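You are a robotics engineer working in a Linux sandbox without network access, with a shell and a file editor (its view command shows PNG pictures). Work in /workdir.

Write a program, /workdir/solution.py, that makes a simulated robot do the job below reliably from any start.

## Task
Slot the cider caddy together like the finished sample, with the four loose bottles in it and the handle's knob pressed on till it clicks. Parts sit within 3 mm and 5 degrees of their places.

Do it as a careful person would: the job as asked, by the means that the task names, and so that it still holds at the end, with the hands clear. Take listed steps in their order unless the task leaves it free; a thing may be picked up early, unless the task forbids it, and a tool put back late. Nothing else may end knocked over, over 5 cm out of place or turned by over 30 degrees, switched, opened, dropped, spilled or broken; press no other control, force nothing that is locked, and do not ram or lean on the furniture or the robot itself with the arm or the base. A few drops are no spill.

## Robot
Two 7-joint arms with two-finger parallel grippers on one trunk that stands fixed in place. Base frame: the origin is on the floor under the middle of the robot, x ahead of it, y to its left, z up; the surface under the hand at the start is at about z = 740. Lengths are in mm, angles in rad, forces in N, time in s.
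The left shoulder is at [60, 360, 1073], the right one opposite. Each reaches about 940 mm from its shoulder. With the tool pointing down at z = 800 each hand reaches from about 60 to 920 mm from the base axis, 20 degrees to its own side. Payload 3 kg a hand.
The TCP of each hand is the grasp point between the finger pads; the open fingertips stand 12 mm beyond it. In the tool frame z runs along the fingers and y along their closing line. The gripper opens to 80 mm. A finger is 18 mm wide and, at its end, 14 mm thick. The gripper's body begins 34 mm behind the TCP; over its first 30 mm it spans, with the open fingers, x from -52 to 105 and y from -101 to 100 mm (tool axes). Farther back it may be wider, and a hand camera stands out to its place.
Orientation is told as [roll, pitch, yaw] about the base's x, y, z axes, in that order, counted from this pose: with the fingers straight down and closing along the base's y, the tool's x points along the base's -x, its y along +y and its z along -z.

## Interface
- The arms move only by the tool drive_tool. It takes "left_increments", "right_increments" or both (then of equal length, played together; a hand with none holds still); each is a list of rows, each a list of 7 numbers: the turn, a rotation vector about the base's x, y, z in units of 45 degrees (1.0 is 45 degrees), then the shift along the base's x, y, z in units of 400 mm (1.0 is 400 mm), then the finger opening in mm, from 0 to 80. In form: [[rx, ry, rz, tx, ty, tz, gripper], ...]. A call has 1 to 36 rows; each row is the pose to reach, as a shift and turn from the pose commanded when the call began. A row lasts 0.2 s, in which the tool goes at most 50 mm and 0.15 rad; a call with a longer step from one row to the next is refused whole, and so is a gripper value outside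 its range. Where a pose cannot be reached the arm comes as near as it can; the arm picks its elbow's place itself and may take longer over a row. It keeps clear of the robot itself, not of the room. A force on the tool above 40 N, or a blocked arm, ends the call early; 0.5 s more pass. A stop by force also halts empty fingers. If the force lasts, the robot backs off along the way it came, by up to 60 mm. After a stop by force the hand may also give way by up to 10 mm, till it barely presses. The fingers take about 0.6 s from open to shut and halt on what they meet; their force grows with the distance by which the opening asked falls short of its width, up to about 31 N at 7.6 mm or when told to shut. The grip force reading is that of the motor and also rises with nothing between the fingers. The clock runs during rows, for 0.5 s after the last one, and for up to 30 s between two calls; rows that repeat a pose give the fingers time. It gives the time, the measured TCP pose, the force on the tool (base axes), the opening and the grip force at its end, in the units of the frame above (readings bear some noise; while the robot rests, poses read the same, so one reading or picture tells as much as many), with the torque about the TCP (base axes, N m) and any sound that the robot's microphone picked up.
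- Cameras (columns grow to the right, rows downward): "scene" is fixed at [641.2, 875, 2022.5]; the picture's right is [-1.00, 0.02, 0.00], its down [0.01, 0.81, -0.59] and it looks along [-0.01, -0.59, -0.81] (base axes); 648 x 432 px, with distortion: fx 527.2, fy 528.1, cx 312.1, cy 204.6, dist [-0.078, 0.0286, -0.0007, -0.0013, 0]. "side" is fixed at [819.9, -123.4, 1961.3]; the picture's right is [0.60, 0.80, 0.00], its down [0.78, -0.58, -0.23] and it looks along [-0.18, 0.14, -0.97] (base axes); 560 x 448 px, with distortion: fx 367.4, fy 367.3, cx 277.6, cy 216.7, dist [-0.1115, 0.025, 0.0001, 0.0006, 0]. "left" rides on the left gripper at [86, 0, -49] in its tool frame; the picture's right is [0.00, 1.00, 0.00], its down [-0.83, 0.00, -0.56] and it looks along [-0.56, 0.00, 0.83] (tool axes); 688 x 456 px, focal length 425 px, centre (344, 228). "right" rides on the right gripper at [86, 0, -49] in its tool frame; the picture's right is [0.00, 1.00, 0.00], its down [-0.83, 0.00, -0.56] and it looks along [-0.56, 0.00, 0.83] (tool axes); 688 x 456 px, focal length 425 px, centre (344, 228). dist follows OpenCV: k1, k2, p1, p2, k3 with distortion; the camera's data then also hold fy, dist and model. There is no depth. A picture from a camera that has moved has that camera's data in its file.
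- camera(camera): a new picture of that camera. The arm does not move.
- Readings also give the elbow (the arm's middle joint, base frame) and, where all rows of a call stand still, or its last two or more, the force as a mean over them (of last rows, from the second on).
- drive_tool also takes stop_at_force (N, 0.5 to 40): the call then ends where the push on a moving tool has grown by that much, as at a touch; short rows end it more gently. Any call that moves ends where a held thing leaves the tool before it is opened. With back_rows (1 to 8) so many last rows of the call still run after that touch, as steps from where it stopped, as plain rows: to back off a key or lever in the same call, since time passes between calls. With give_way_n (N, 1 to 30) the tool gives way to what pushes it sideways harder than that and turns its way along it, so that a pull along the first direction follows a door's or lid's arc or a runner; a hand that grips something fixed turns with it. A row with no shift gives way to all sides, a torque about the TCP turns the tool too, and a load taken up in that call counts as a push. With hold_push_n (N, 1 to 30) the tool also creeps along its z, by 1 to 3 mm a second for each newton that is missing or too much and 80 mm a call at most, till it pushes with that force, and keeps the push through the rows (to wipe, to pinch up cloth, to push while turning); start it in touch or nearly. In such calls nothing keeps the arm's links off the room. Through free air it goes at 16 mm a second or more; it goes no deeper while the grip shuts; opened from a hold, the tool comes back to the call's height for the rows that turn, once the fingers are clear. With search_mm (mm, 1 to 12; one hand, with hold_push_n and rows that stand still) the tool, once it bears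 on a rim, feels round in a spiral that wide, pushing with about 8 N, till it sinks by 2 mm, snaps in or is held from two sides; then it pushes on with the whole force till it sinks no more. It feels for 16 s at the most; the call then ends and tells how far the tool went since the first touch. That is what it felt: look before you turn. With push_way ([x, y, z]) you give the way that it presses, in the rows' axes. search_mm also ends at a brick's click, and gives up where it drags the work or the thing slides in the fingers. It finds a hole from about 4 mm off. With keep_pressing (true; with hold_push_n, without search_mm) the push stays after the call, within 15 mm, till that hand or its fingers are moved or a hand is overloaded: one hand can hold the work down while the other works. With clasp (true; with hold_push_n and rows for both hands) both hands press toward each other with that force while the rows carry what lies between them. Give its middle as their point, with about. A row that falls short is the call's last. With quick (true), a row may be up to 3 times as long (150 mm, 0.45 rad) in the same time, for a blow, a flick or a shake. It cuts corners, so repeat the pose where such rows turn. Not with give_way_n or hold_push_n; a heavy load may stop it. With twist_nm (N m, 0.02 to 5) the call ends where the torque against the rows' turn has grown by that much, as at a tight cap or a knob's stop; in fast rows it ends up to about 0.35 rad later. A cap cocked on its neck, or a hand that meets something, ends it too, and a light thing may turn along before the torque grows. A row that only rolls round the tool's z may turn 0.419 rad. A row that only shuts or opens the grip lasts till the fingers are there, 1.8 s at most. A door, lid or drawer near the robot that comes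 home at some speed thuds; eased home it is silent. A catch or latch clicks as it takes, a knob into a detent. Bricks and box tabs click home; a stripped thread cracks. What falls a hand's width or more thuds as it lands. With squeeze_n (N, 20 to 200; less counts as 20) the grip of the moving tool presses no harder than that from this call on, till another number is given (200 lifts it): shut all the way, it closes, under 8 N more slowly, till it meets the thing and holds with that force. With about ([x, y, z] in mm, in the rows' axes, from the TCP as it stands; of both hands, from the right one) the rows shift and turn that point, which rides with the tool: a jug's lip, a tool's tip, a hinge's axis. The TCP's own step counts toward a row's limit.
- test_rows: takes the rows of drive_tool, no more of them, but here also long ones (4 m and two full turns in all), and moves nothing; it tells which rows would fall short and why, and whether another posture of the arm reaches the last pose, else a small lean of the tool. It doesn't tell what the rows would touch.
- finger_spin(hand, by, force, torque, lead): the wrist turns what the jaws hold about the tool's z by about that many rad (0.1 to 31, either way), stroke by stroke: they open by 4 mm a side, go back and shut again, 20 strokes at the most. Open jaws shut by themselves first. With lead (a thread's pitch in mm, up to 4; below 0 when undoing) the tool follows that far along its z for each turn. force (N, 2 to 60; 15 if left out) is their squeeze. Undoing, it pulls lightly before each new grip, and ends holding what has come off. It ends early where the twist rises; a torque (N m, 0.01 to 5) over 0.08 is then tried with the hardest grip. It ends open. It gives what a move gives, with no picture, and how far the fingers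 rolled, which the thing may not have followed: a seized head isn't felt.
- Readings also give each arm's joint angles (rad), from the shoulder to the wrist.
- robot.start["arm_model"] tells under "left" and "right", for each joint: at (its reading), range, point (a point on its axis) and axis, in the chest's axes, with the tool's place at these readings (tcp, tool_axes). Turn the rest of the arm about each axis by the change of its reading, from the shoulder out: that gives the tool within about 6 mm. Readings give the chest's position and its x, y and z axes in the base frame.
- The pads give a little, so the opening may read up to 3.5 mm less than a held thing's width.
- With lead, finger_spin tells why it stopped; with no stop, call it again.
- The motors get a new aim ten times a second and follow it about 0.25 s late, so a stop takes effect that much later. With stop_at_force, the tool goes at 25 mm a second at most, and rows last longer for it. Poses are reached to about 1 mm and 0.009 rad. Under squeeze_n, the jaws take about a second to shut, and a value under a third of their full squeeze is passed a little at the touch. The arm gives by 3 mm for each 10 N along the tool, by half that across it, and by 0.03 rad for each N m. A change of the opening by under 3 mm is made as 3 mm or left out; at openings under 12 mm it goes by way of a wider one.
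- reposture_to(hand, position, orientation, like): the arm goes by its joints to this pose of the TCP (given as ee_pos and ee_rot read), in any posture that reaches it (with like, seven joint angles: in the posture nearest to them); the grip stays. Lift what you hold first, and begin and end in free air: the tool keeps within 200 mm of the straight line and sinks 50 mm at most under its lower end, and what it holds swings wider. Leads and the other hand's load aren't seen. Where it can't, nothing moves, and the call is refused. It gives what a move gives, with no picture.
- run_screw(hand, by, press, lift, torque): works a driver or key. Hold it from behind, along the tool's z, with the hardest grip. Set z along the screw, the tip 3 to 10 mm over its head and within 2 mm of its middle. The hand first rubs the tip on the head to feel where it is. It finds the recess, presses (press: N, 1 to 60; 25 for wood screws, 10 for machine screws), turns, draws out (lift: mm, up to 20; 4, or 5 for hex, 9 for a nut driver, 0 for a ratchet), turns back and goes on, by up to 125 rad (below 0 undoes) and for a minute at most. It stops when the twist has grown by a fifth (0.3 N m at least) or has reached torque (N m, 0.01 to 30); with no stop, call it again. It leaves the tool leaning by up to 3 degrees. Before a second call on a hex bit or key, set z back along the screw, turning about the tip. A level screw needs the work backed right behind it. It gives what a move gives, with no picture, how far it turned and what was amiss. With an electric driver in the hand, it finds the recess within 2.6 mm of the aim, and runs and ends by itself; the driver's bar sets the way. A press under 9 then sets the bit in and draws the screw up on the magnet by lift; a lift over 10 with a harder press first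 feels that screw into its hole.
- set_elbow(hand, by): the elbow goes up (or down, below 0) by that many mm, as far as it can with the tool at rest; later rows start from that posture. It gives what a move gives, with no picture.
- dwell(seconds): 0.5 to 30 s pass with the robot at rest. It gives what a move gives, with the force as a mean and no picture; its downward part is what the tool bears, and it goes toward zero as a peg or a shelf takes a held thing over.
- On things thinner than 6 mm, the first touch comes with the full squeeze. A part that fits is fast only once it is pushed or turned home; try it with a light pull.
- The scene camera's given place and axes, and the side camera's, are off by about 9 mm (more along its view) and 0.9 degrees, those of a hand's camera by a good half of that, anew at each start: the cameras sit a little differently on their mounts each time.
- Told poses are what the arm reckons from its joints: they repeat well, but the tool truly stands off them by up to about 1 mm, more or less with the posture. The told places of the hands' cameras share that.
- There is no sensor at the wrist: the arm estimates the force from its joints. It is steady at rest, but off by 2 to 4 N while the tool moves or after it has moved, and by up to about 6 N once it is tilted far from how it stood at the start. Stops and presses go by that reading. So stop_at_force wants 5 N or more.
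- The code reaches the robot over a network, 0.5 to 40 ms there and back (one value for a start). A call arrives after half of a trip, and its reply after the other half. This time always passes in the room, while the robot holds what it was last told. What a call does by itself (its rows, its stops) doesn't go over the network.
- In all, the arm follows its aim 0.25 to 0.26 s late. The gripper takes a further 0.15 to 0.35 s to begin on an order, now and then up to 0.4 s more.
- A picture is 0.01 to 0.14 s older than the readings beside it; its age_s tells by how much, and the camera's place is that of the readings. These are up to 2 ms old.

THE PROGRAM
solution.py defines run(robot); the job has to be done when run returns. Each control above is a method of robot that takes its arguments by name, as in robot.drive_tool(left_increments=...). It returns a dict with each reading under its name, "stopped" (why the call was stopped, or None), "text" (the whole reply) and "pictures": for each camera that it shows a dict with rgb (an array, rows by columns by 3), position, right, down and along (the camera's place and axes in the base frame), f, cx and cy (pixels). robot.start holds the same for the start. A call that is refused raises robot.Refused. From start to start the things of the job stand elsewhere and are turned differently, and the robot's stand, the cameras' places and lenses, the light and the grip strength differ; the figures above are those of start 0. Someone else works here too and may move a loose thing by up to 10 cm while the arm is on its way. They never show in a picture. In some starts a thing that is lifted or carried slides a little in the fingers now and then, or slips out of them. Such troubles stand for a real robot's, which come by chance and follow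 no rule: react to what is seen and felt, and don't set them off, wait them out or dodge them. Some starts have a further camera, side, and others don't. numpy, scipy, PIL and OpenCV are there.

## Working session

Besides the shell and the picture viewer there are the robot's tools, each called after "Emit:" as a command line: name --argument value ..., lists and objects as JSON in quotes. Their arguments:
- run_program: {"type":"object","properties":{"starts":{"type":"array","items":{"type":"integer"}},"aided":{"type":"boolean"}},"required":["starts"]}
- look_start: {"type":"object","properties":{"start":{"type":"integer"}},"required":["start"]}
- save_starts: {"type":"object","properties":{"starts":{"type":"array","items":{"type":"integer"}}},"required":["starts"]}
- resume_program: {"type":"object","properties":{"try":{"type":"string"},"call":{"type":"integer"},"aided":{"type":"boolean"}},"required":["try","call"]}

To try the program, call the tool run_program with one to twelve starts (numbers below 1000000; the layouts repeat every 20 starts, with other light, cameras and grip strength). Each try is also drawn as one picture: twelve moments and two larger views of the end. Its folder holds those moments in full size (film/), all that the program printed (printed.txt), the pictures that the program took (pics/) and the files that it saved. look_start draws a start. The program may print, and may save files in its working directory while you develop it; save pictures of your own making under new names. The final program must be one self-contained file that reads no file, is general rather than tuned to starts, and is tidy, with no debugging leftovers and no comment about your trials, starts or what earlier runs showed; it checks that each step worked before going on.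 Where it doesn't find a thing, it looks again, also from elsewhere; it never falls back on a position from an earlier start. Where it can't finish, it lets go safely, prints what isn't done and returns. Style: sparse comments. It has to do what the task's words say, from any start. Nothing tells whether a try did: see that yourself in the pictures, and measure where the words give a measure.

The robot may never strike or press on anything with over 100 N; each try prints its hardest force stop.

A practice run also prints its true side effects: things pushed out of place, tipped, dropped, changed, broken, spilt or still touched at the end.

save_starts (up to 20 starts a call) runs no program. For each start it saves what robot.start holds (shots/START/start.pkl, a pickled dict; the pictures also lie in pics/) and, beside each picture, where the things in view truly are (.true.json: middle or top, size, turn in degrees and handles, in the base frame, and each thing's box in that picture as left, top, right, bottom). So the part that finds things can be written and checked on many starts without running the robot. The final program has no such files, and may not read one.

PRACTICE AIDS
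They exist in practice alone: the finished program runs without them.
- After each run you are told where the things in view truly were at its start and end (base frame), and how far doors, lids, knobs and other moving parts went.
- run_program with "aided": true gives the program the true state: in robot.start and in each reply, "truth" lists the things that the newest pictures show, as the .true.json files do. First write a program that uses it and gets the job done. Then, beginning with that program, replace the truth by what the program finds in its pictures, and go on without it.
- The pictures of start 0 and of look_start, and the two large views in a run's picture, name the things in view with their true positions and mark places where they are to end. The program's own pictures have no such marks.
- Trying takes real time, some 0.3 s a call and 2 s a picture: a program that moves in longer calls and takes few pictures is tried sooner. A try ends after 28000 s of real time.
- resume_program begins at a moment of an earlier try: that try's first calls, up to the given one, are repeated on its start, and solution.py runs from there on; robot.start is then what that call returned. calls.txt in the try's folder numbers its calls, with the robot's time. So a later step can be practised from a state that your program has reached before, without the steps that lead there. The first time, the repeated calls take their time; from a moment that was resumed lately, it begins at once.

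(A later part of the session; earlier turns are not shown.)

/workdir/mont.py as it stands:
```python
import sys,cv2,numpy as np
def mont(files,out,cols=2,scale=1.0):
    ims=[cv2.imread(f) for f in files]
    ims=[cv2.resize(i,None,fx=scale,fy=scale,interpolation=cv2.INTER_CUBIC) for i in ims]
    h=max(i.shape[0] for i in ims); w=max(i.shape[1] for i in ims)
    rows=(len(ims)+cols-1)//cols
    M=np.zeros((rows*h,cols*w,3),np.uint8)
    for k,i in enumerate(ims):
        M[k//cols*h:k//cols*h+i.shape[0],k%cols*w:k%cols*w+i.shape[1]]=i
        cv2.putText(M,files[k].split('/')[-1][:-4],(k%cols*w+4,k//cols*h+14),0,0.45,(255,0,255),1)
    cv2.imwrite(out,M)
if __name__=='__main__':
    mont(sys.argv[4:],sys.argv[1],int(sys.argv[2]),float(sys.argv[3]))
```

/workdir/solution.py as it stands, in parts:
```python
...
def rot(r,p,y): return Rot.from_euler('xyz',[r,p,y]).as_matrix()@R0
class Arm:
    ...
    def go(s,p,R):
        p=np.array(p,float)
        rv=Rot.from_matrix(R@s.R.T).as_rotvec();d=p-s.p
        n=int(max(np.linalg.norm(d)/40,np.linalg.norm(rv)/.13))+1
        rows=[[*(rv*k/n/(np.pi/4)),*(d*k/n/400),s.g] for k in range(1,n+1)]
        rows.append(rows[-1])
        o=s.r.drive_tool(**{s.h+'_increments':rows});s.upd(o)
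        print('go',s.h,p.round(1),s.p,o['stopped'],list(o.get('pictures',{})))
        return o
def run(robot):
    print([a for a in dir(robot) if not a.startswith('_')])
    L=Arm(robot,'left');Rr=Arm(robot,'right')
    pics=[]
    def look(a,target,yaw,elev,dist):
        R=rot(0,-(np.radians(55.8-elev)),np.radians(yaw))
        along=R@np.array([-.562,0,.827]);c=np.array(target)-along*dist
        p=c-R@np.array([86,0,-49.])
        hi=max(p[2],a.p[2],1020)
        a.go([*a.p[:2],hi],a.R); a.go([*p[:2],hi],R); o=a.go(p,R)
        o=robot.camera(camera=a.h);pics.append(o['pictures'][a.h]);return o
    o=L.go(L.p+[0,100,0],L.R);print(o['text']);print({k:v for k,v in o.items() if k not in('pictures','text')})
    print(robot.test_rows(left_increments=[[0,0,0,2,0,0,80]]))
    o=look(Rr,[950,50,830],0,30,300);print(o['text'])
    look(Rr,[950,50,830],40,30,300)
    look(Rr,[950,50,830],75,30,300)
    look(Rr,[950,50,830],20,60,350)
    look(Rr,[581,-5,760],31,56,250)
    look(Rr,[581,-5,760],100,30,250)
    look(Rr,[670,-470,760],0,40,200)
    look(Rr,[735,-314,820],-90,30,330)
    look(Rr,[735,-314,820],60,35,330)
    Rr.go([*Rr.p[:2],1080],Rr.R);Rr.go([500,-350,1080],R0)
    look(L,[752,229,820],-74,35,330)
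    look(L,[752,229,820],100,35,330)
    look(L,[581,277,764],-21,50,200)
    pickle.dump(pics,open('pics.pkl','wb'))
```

View /workdir/v/a.png

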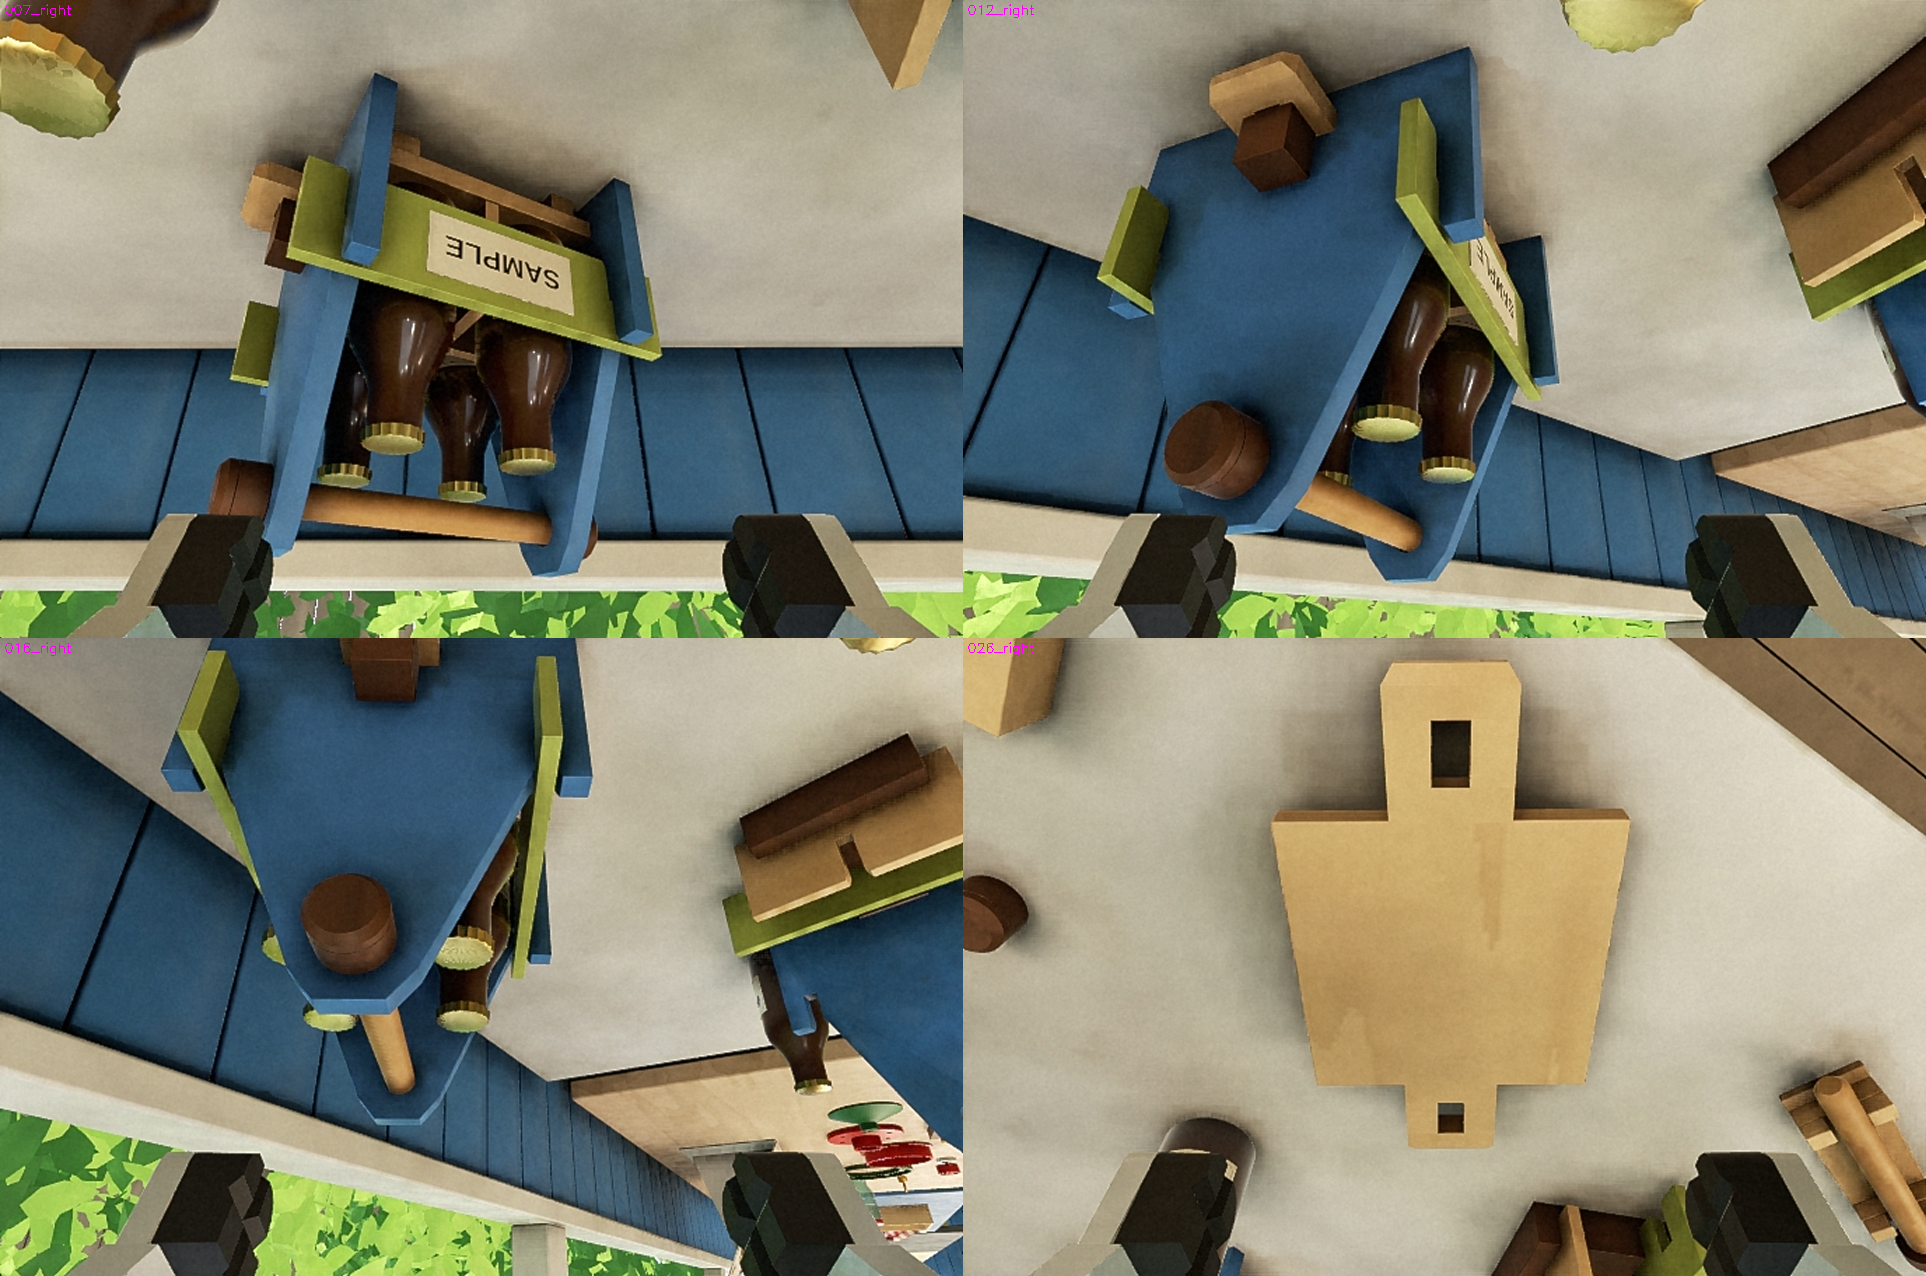

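View /workdir/v/b.png

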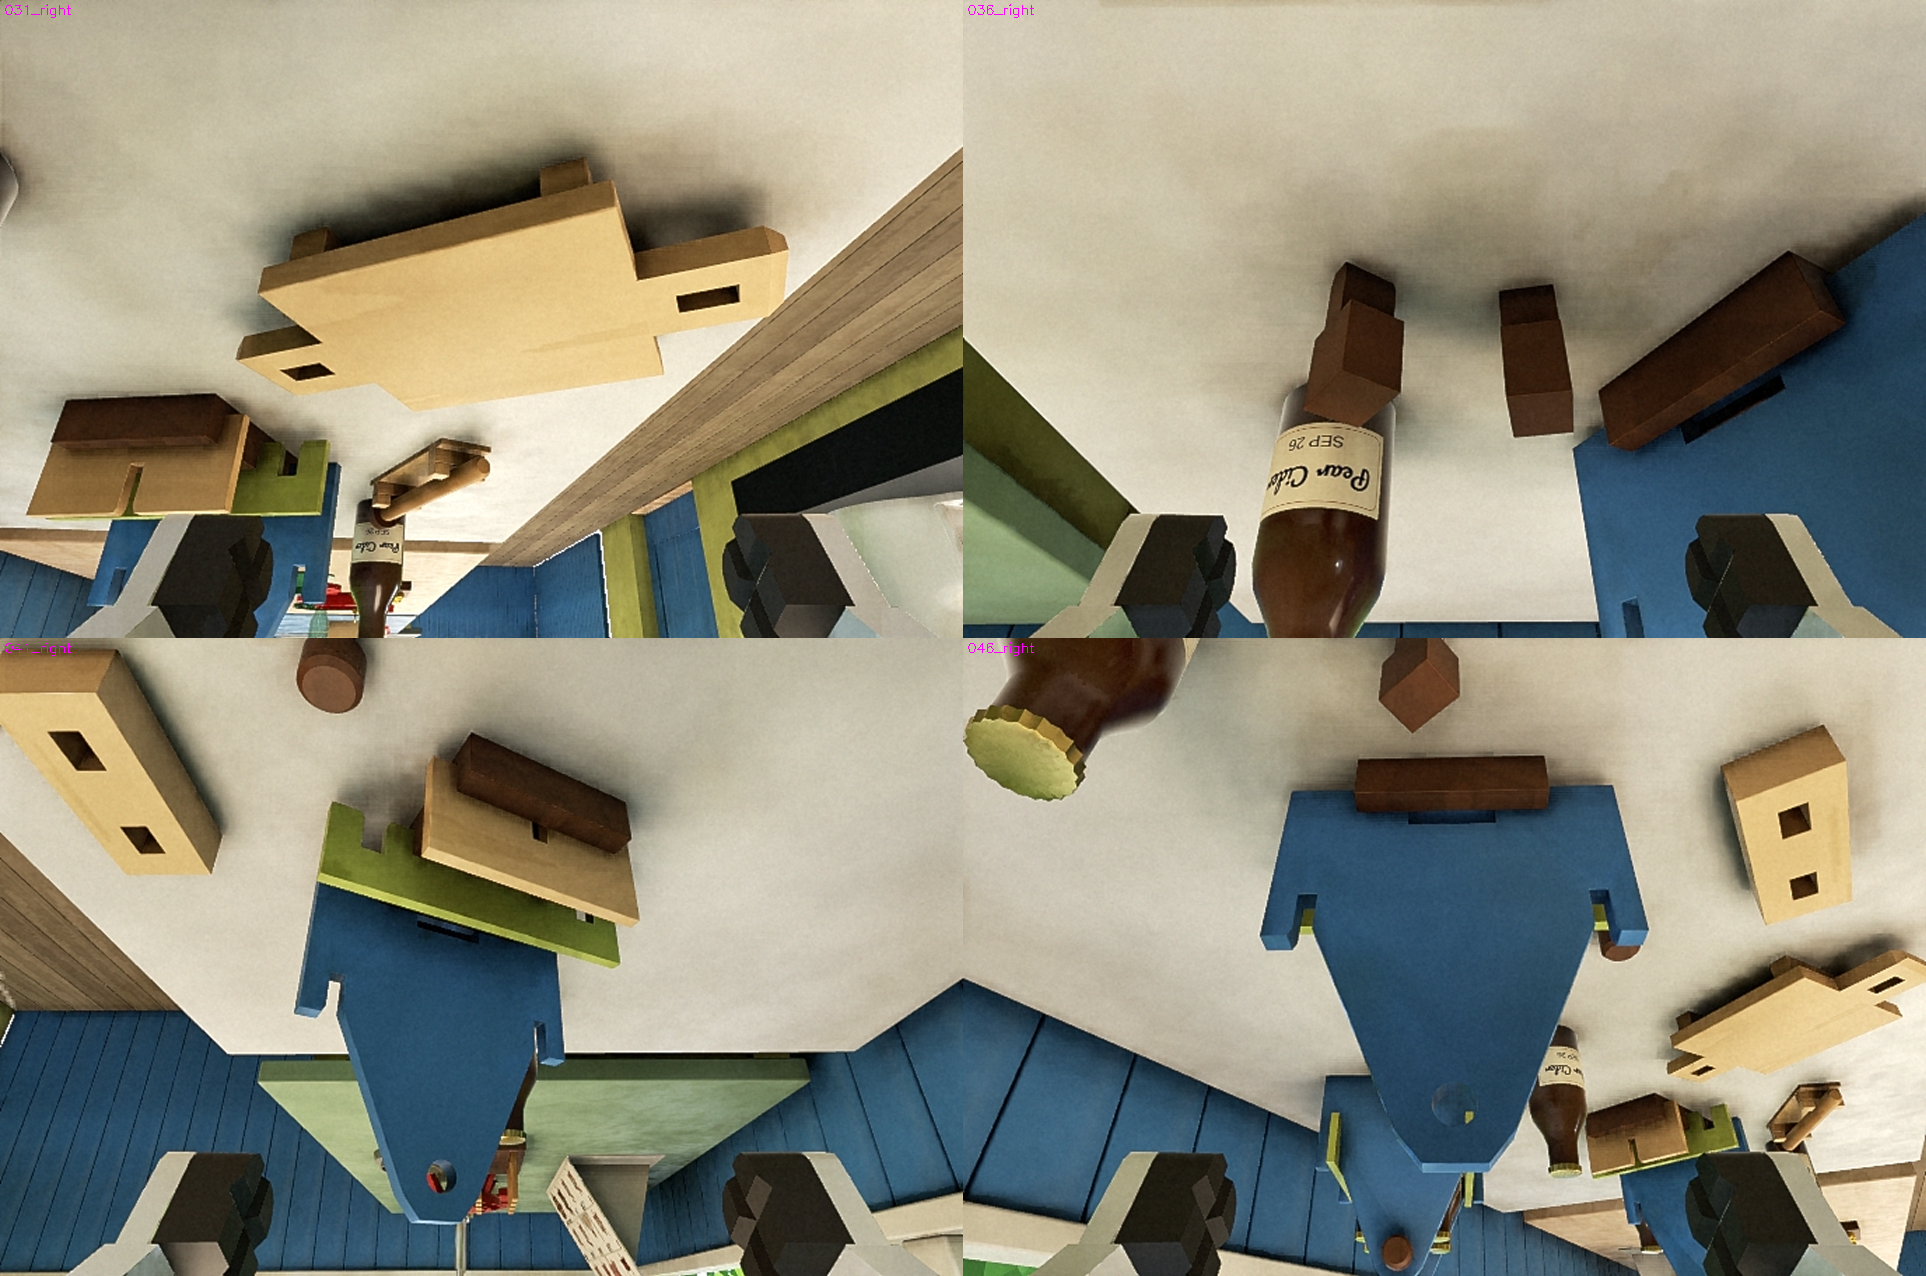

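View /workdir/v/c.png

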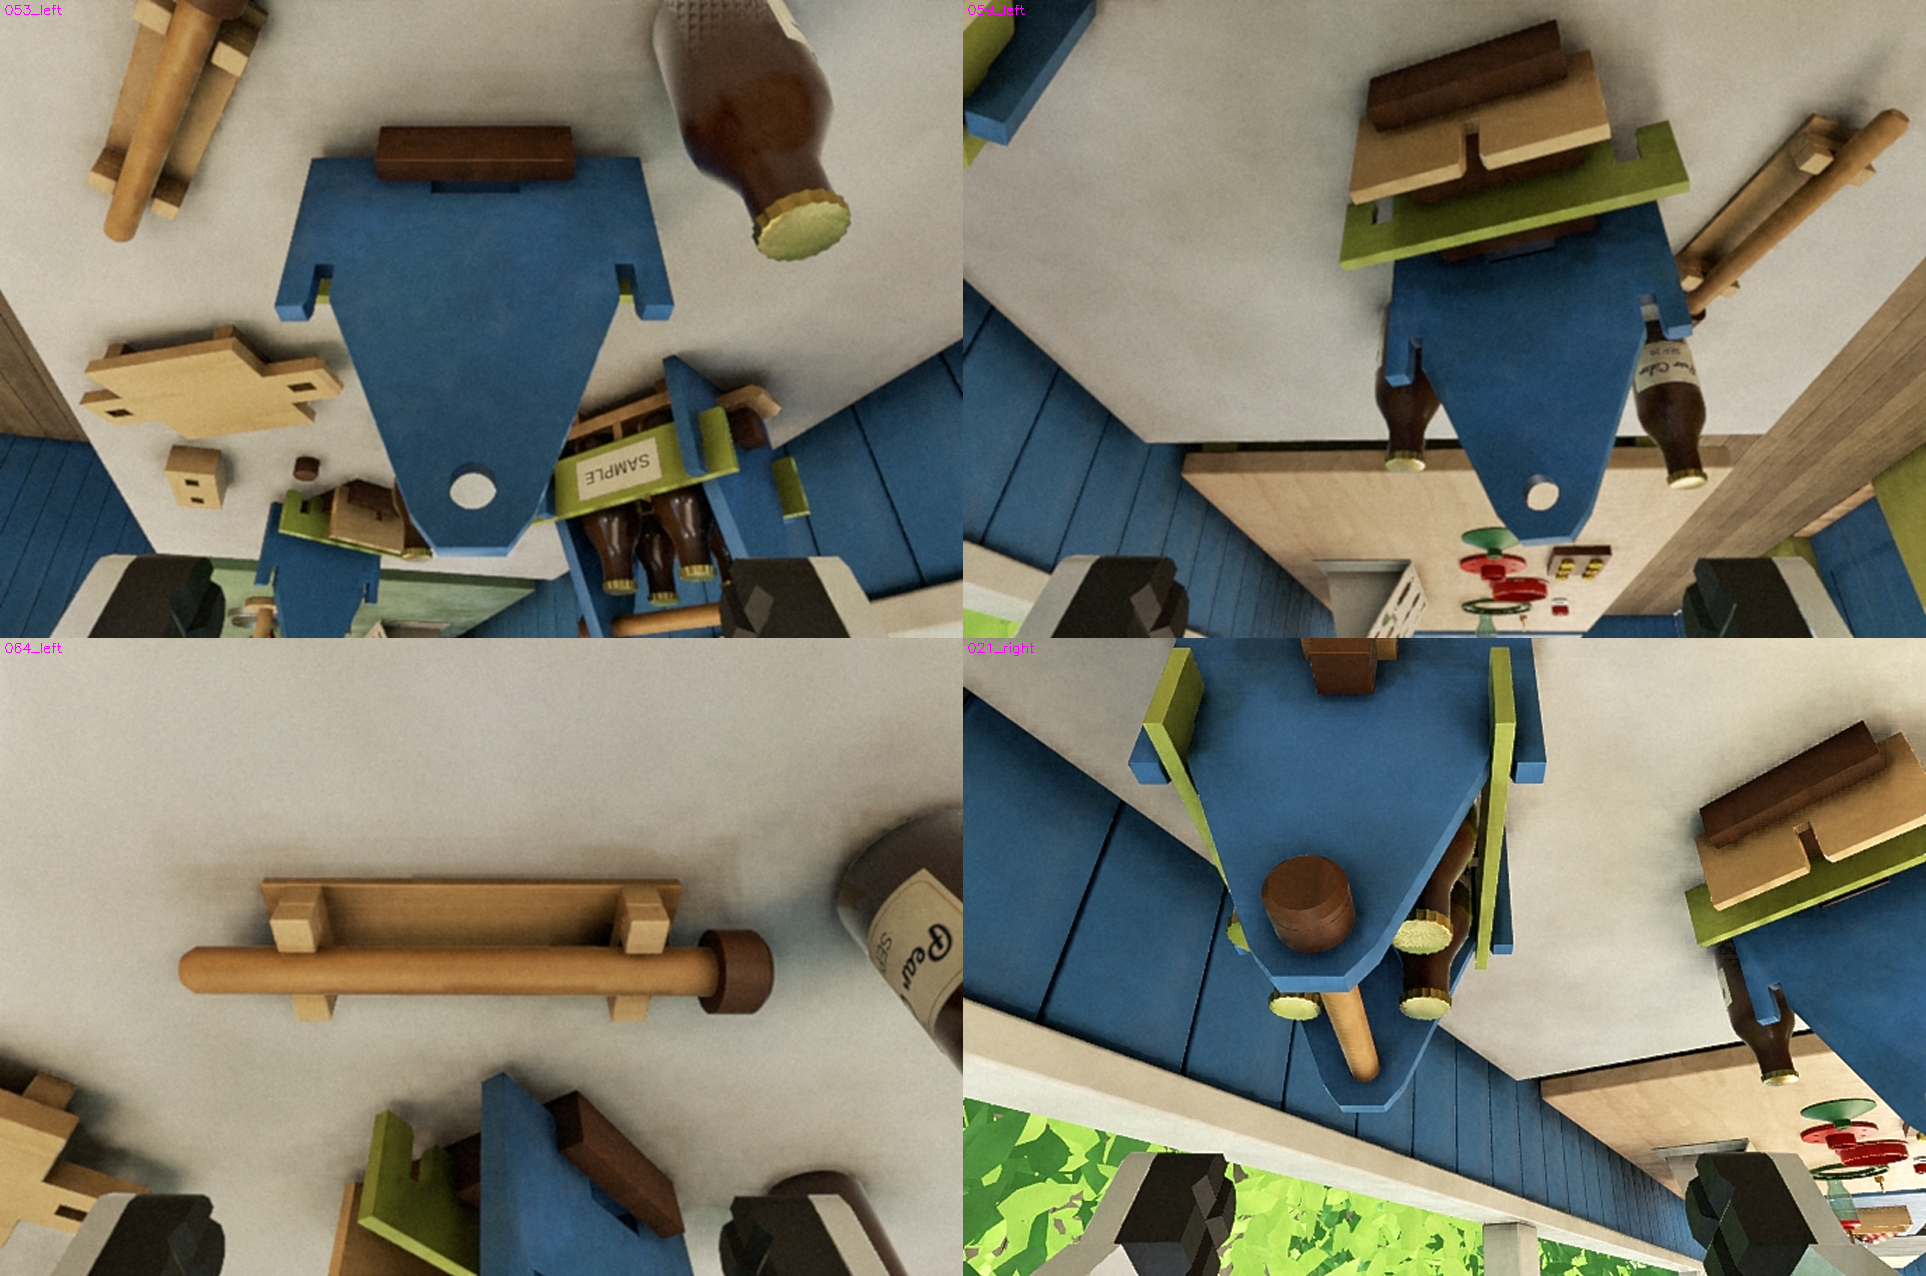

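```bash
cd /workdir; python3 - <<'E'
s=open('solution.py').read()
s=s[:s.index('def run(robot)')].replace("        print('go',s.h,p.round(1),s.p,o['stopped'],list(o.get('pictures',{})))\n","        if np.linalg.norm(p-s.p)>3 or o['stopped']: print('go',s.h,p.round(1),s.p,o['stopped'])\n")
s+='''
def run(robot):
    L=Arm(robot,'left');Rr=Arm(robot,'right')
    pics=[]
    def shot(a):
        o=robot.camera(camera=a.h);p=o['pictures'][a.h];p['o']={k:v for k,v in o.items() if k not in('pictures','text')};p['hand']=a.h;pics.append(p)
    def look(a,target,yaw,elev,dist,hi=1020):
        R=rot(0,-(np.radians(55.8-elev)),np.radians(yaw))
        along=R@np.array([-.562,0,.827]);c=np.array(target)-along*dist
        p=c-R@np.array([86,0,-49.])
        hi=max(p[2],a.p[2],hi)
        a.go([*a.p[:2],hi],a.R); a.go([*p[:2],hi],R); o=a.go(p,R)
        shot(a)
    L.go([520,250,1050],rot(0,0,0))
    Rr.go([520,-130,1060],rot(0,-.3,0))
    Rr.go([520,-20,1080],rot(0,np.radians(-55.8),np.pi/2));shot(Rr)
    L.go([520,300,1050],rot(0,0,-np.pi/2));shot(Rr)
    L.go([520,300,1050],rot(0,0,0))
    L.go([520,300,1050],rot(0,0,np.pi/2));shot(Rr)
    L.g=0;L.go([520,250,1050],rot(0,0,0));shot(Rr);shot(L)
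    L.go([520,250,1080],rot(-.9,0,0));shot(Rr)
    L.g=30;L.go([520,350,1080],rot(0,0,0));shot(L);L.g=80
    Rr.go([520,-100,1080],rot(0,0,0))
    look(Rr,[646,23,760],0,35,130)
    look(Rr,[646,23,760],-7,22,150)
    look(Rr,[646,23,760],60,35,130)
    look(Rr,[451,88,750],30,25,130)
    look(Rr,[656,-102,780],-60,30,200,1050)
    look(Rr,[900,100,800],0,35,270,1050)
    look(Rr,[900,100,800],20,50,330,1050)
    look(Rr,[900,100,800],0,75,330,1050)
    pickle.dump(pics,open('pics.pkl','wb'))
'''
open('solution.py','w').write(s)
E
```

```text
(no output)
```

Emit:
run_program --starts '[1]'

```text
start 1: the program ran to its end; ended at 68 s after 49 calls; force stops 0; side effects: none; picture: runs/003_start1/film.png
truly, at the start (base frame, mm): caddy floor middle [689.0, 175.0, 754.0], turned -91.0 degrees; caddy divider middle [722.0, 349.0, 778.0], turned -27.0 degrees; caddy divider middle [656.0, -102.0, 778.0], turned 14.0 degrees; caddy end middle [772.0, 447.0, 849.0], turned -27.0 degrees; locking peg middle [652.0, -305.0, 766.0], turned 25.0 degrees; caddy rail middle [747.0, 398.0, 773.0], turned -27.0 degrees; caddy end middle [682.0, -208.0, 849.0], turned 14.0 degrees; locking peg middle [646.0, 23.0, 766.0], turned -97.0 degrees; caddy rail middle [669.0, -155.0, 773.0], turned 14.0 degrees; pear cider bottle middle [809.0, 587.0, 806.0], turned 87.0 degrees; pear cider bottle middle [716.0, 594.0, 806.0], turned 49.0 degrees; pear cider bottle middle [732.0, -361.0, 806.0], turned -143.0 degrees; pear cider bottle middle [812.0, -73.0, 806.0], turned -110.0 degrees; caddy handle middle [482.0, 370.0, 764.0], turned 20.0 degrees; handle knob middle [451.0, 88.0, 751.0], turned -176.0 degrees; grooved holder middle [669.0, -155.0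, 754.0], turned -76.0 degrees
truly, at the end (base frame, mm): caddy floor middle [689.0, 175.0, 754.0], turned -91.0 degrees; caddy divider middle [722.0, 349.0, 778.0], turned -27.0 degrees; caddy divider middle [656.0, -102.0, 778.0], turned 14.0 degrees; caddy end middle [772.0, 447.0, 849.0], turned -27.0 degrees; locking peg middle [652.0, -305.0, 766.0], turned 25.0 degrees; caddy rail middle [747.0, 398.0, 773.0], turned -27.0 degrees; caddy end middle [682.0, -208.0, 849.0], turned 14.0 degrees; locking peg middle [646.0, 23.0, 766.0], turned -97.0 degrees; caddy rail middle [669.0, -155.0, 773.0], turned 14.0 degrees; pear cider bottle middle [809.0, 587.0, 806.0], turned 87.0 degrees; pear cider bottle middle [716.0, 594.0, 806.0], turned 49.0 degrees; pear cider bottle middle [732.0, -361.0, 806.0], turned -143.0 degrees; pear cider bottle middle [812.0, -73.0, 806.0], turned -110.0 degrees; caddy handle middle [482.0, 370.0, 764.0], turned 20.0 degrees; handle knob middle [451.0, 88.0, 751.0], turned -176.0 degrees; finished sample middle [926.0, 131.0, 841.0], turned -123.0 degrees
go right [ 778.2  100.6 1050. ] [ 776.4   99.9 1037.4] None
go right [ 785.8   58.4 1050. ] [ 775.6   94.8 1038.9] None
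go right [ 785.8   58.4 1012.7] [ 775.7   87.  1034.3] None
go right [ 879.7  100.  1050. ] [ 773.5   86.3 1049. ] None
go right [ 879.7  100.  1044.2] [ 773.5   86.3 1049. ] None
```

```bash
cd /workdir; P=runs/003_start1/pics; F=($(ls $P/*.png | grep -v 000_)); echo ${F[@]}; python3 mont.py v/a.png 3 1 ${F[@]:0:7}; python3 mont.py v/b.png 3 1 ${F[@]:7:8}
```

```text
runs/003_start1/pics/005_right.png runs/003_start1/pics/007_right.png runs/003_start1/pics/011_right.png runs/003_start1/pics/014_right.png runs/003_start1/pics/015_left.png runs/003_start1/pics/017_right.png runs/003_start1/pics/019_left.png runs/003_start1/pics/025_right.png runs/003_start1/pics/030_right.png runs/003_start1/pics/035_right.png runs/003_start1/pics/040_right.png runs/003_start1/pics/045_right.png runs/003_start1/pics/050_right.png runs/003_start1/pics/054_right.png runs/003_start1/pics/059_right.png
```

View /workdir/v/a.png

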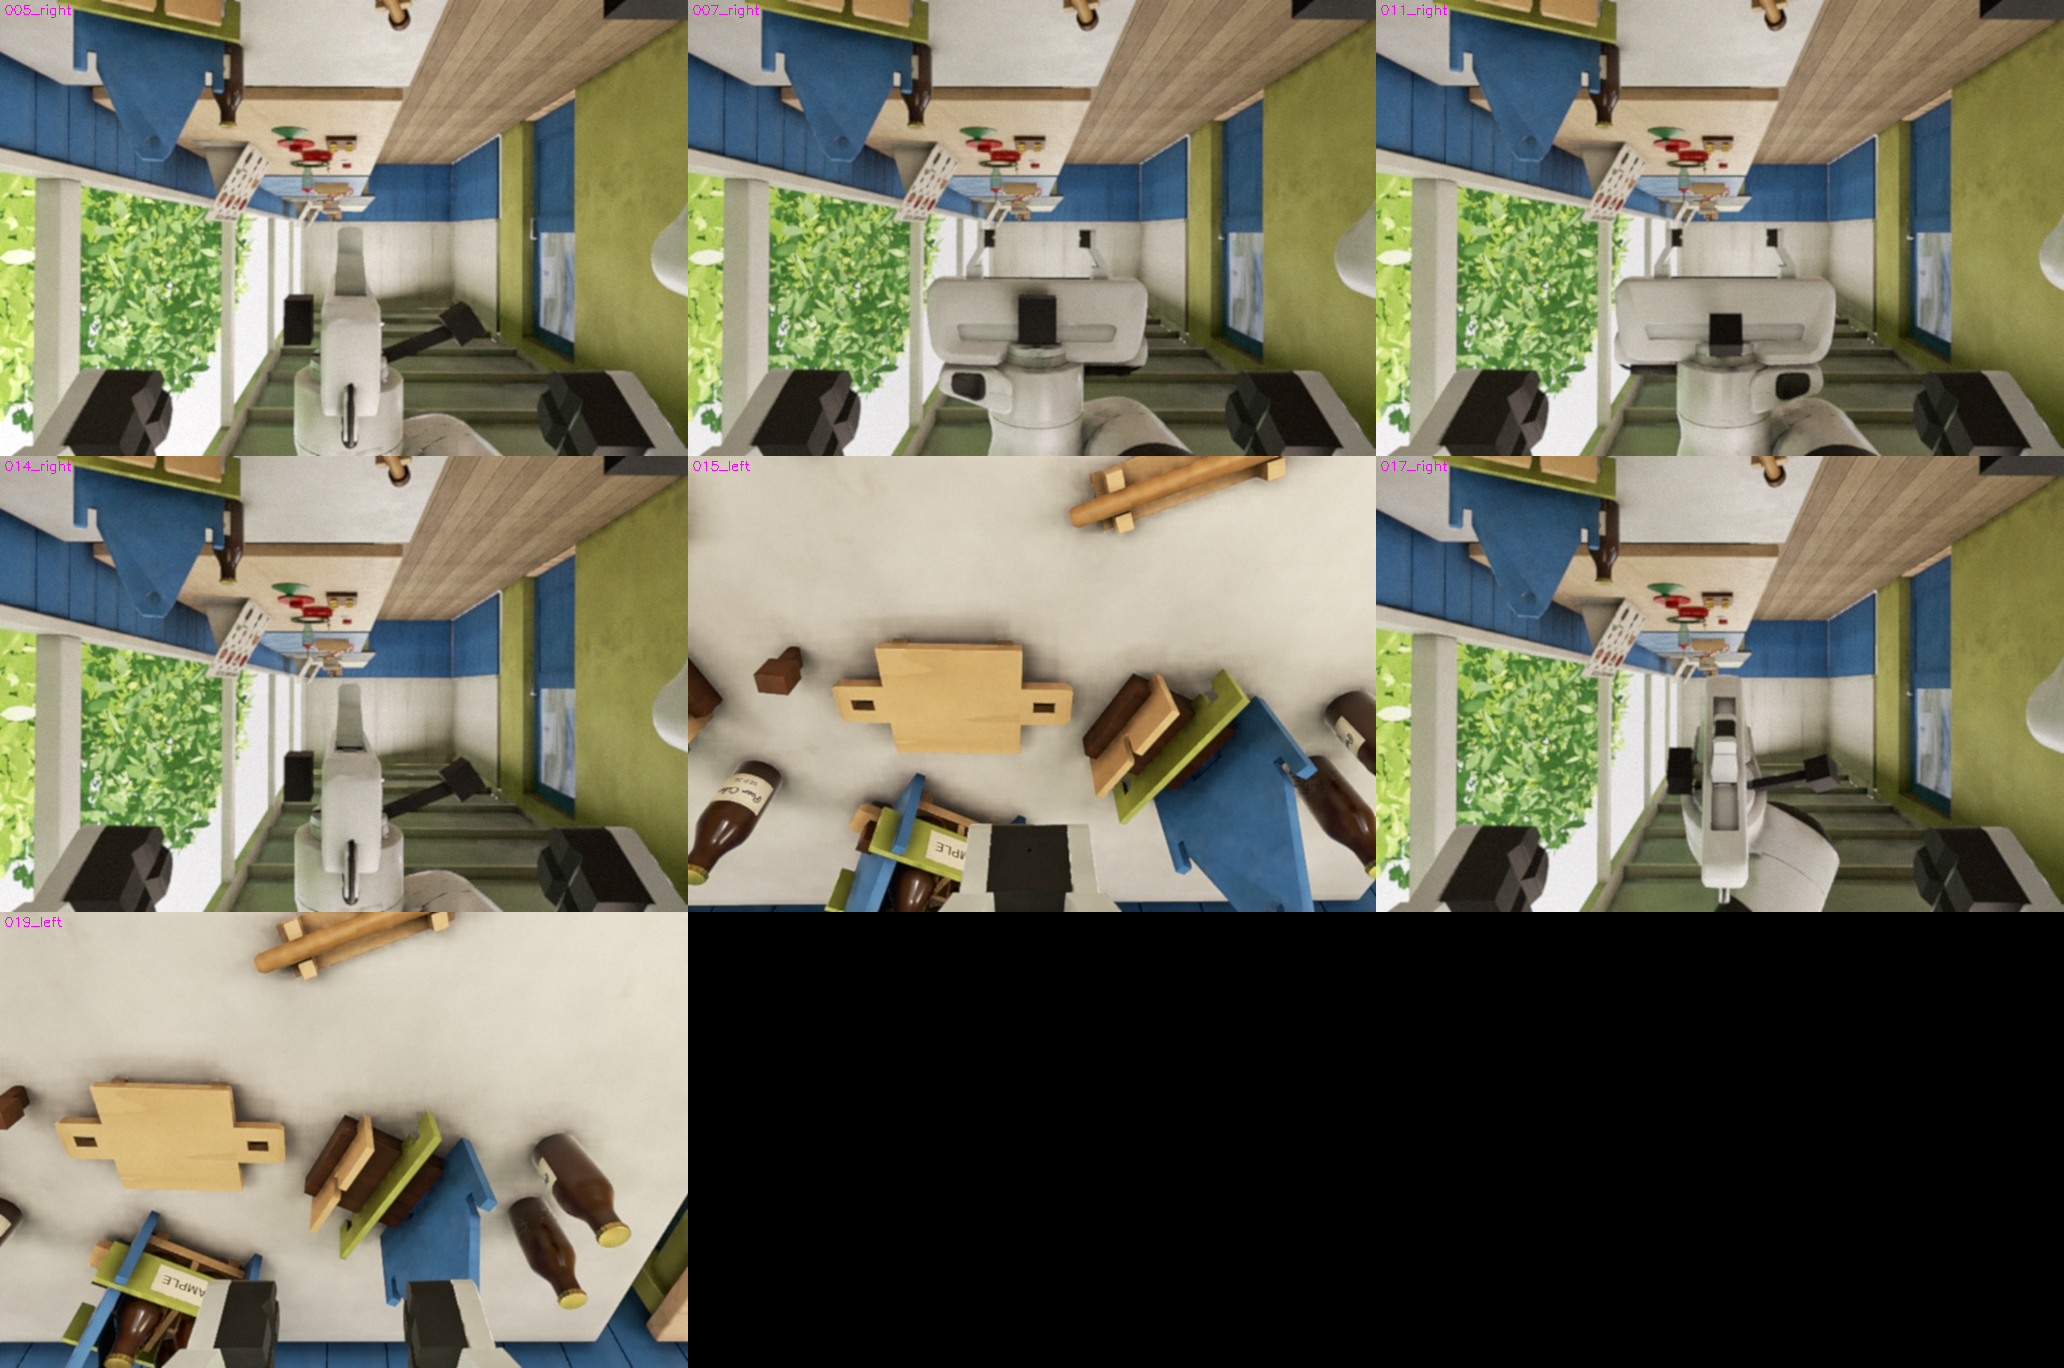

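View /workdir/v/b.png

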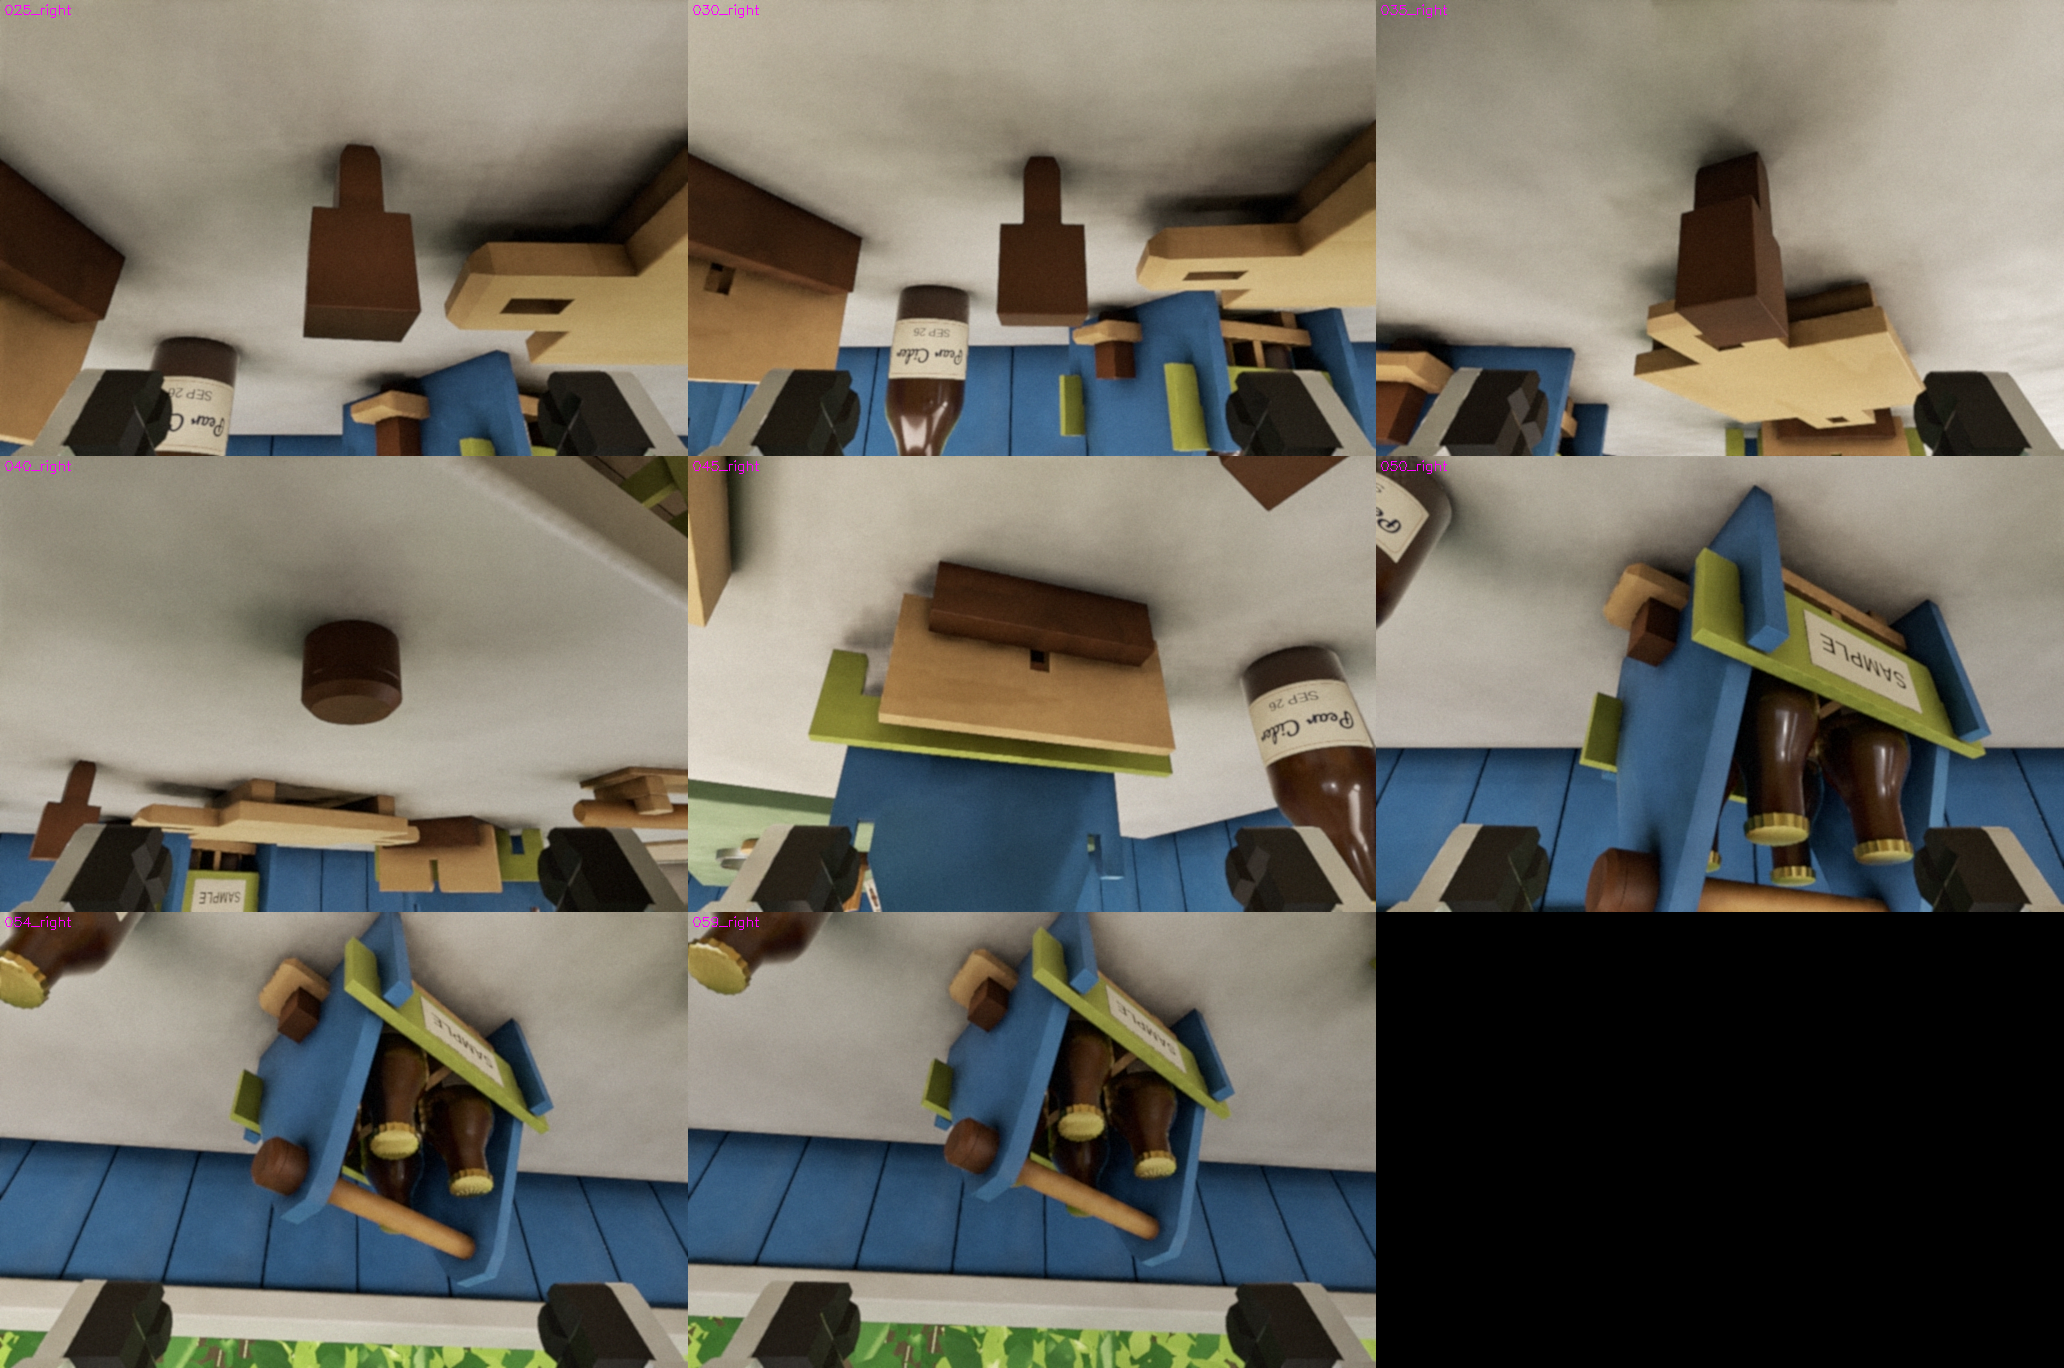

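```bash
cd /workdir; cat > t1.py <<'E'
import pickle,numpy as np
from scipy.spatial.transform import Rotation as Rot
np.set_printoptions(precision=4,suppress=True,linewidth=200)
R0=np.diag([-1.,1,-1])
def rot(r,p,y): return Rot.from_euler('xyz',[r,p,y]).as_matrix()@R0
def rel(p,o,h):
    R=rot(*o[h+'_ee_rot']);t=np.array(o[h+'_ee_pos'])
    C=np.array([p['right'],p['down'],p['along']]).T
    return R.T@(p['position']-t),Rot.from_matrix(R.T@C).as_rotvec(),p['f'],p['cx'],p['cy'],p['rgb'].shape,p.get('dist')
for p in pickle.load(open('runs/003_start1/pics.pkl','rb'))[3:11]:
    print(p['hand'],*rel(p,p['o'],p['hand']))
for s in range(0,20,3):
    st=pickle.load(open(f'shots/{s}/start.pkl','rb'))
    for h in('left','right'): print(s,h,*rel(st['pictures'][h],st,h))
E
python3 t1.py; python3 mont.py v/a.png 4 0.7 shots/{6,7,8,9,10,11,12,13,14,15,16,17,18,19}/pics/000_left.png shots/{8,13}/pics/000_side.png
```

```text
Traceback (most recent call last):
  File "/workdir/t1.py", line 11, in <module>
    print(p['hand'],*rel(p,p['o'],p['hand']))
                     ~~~^^^^^^^^^^^^^^^^^^^^
  File "/workdir/t1.py", line 7, in rel
    R=rot(*o[h+'_ee_rot']);t=np.array(o[h+'_ee_pos'])
           ~^^^^^^^^^^^^^
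KeyError: 'right_ee_rot'
```

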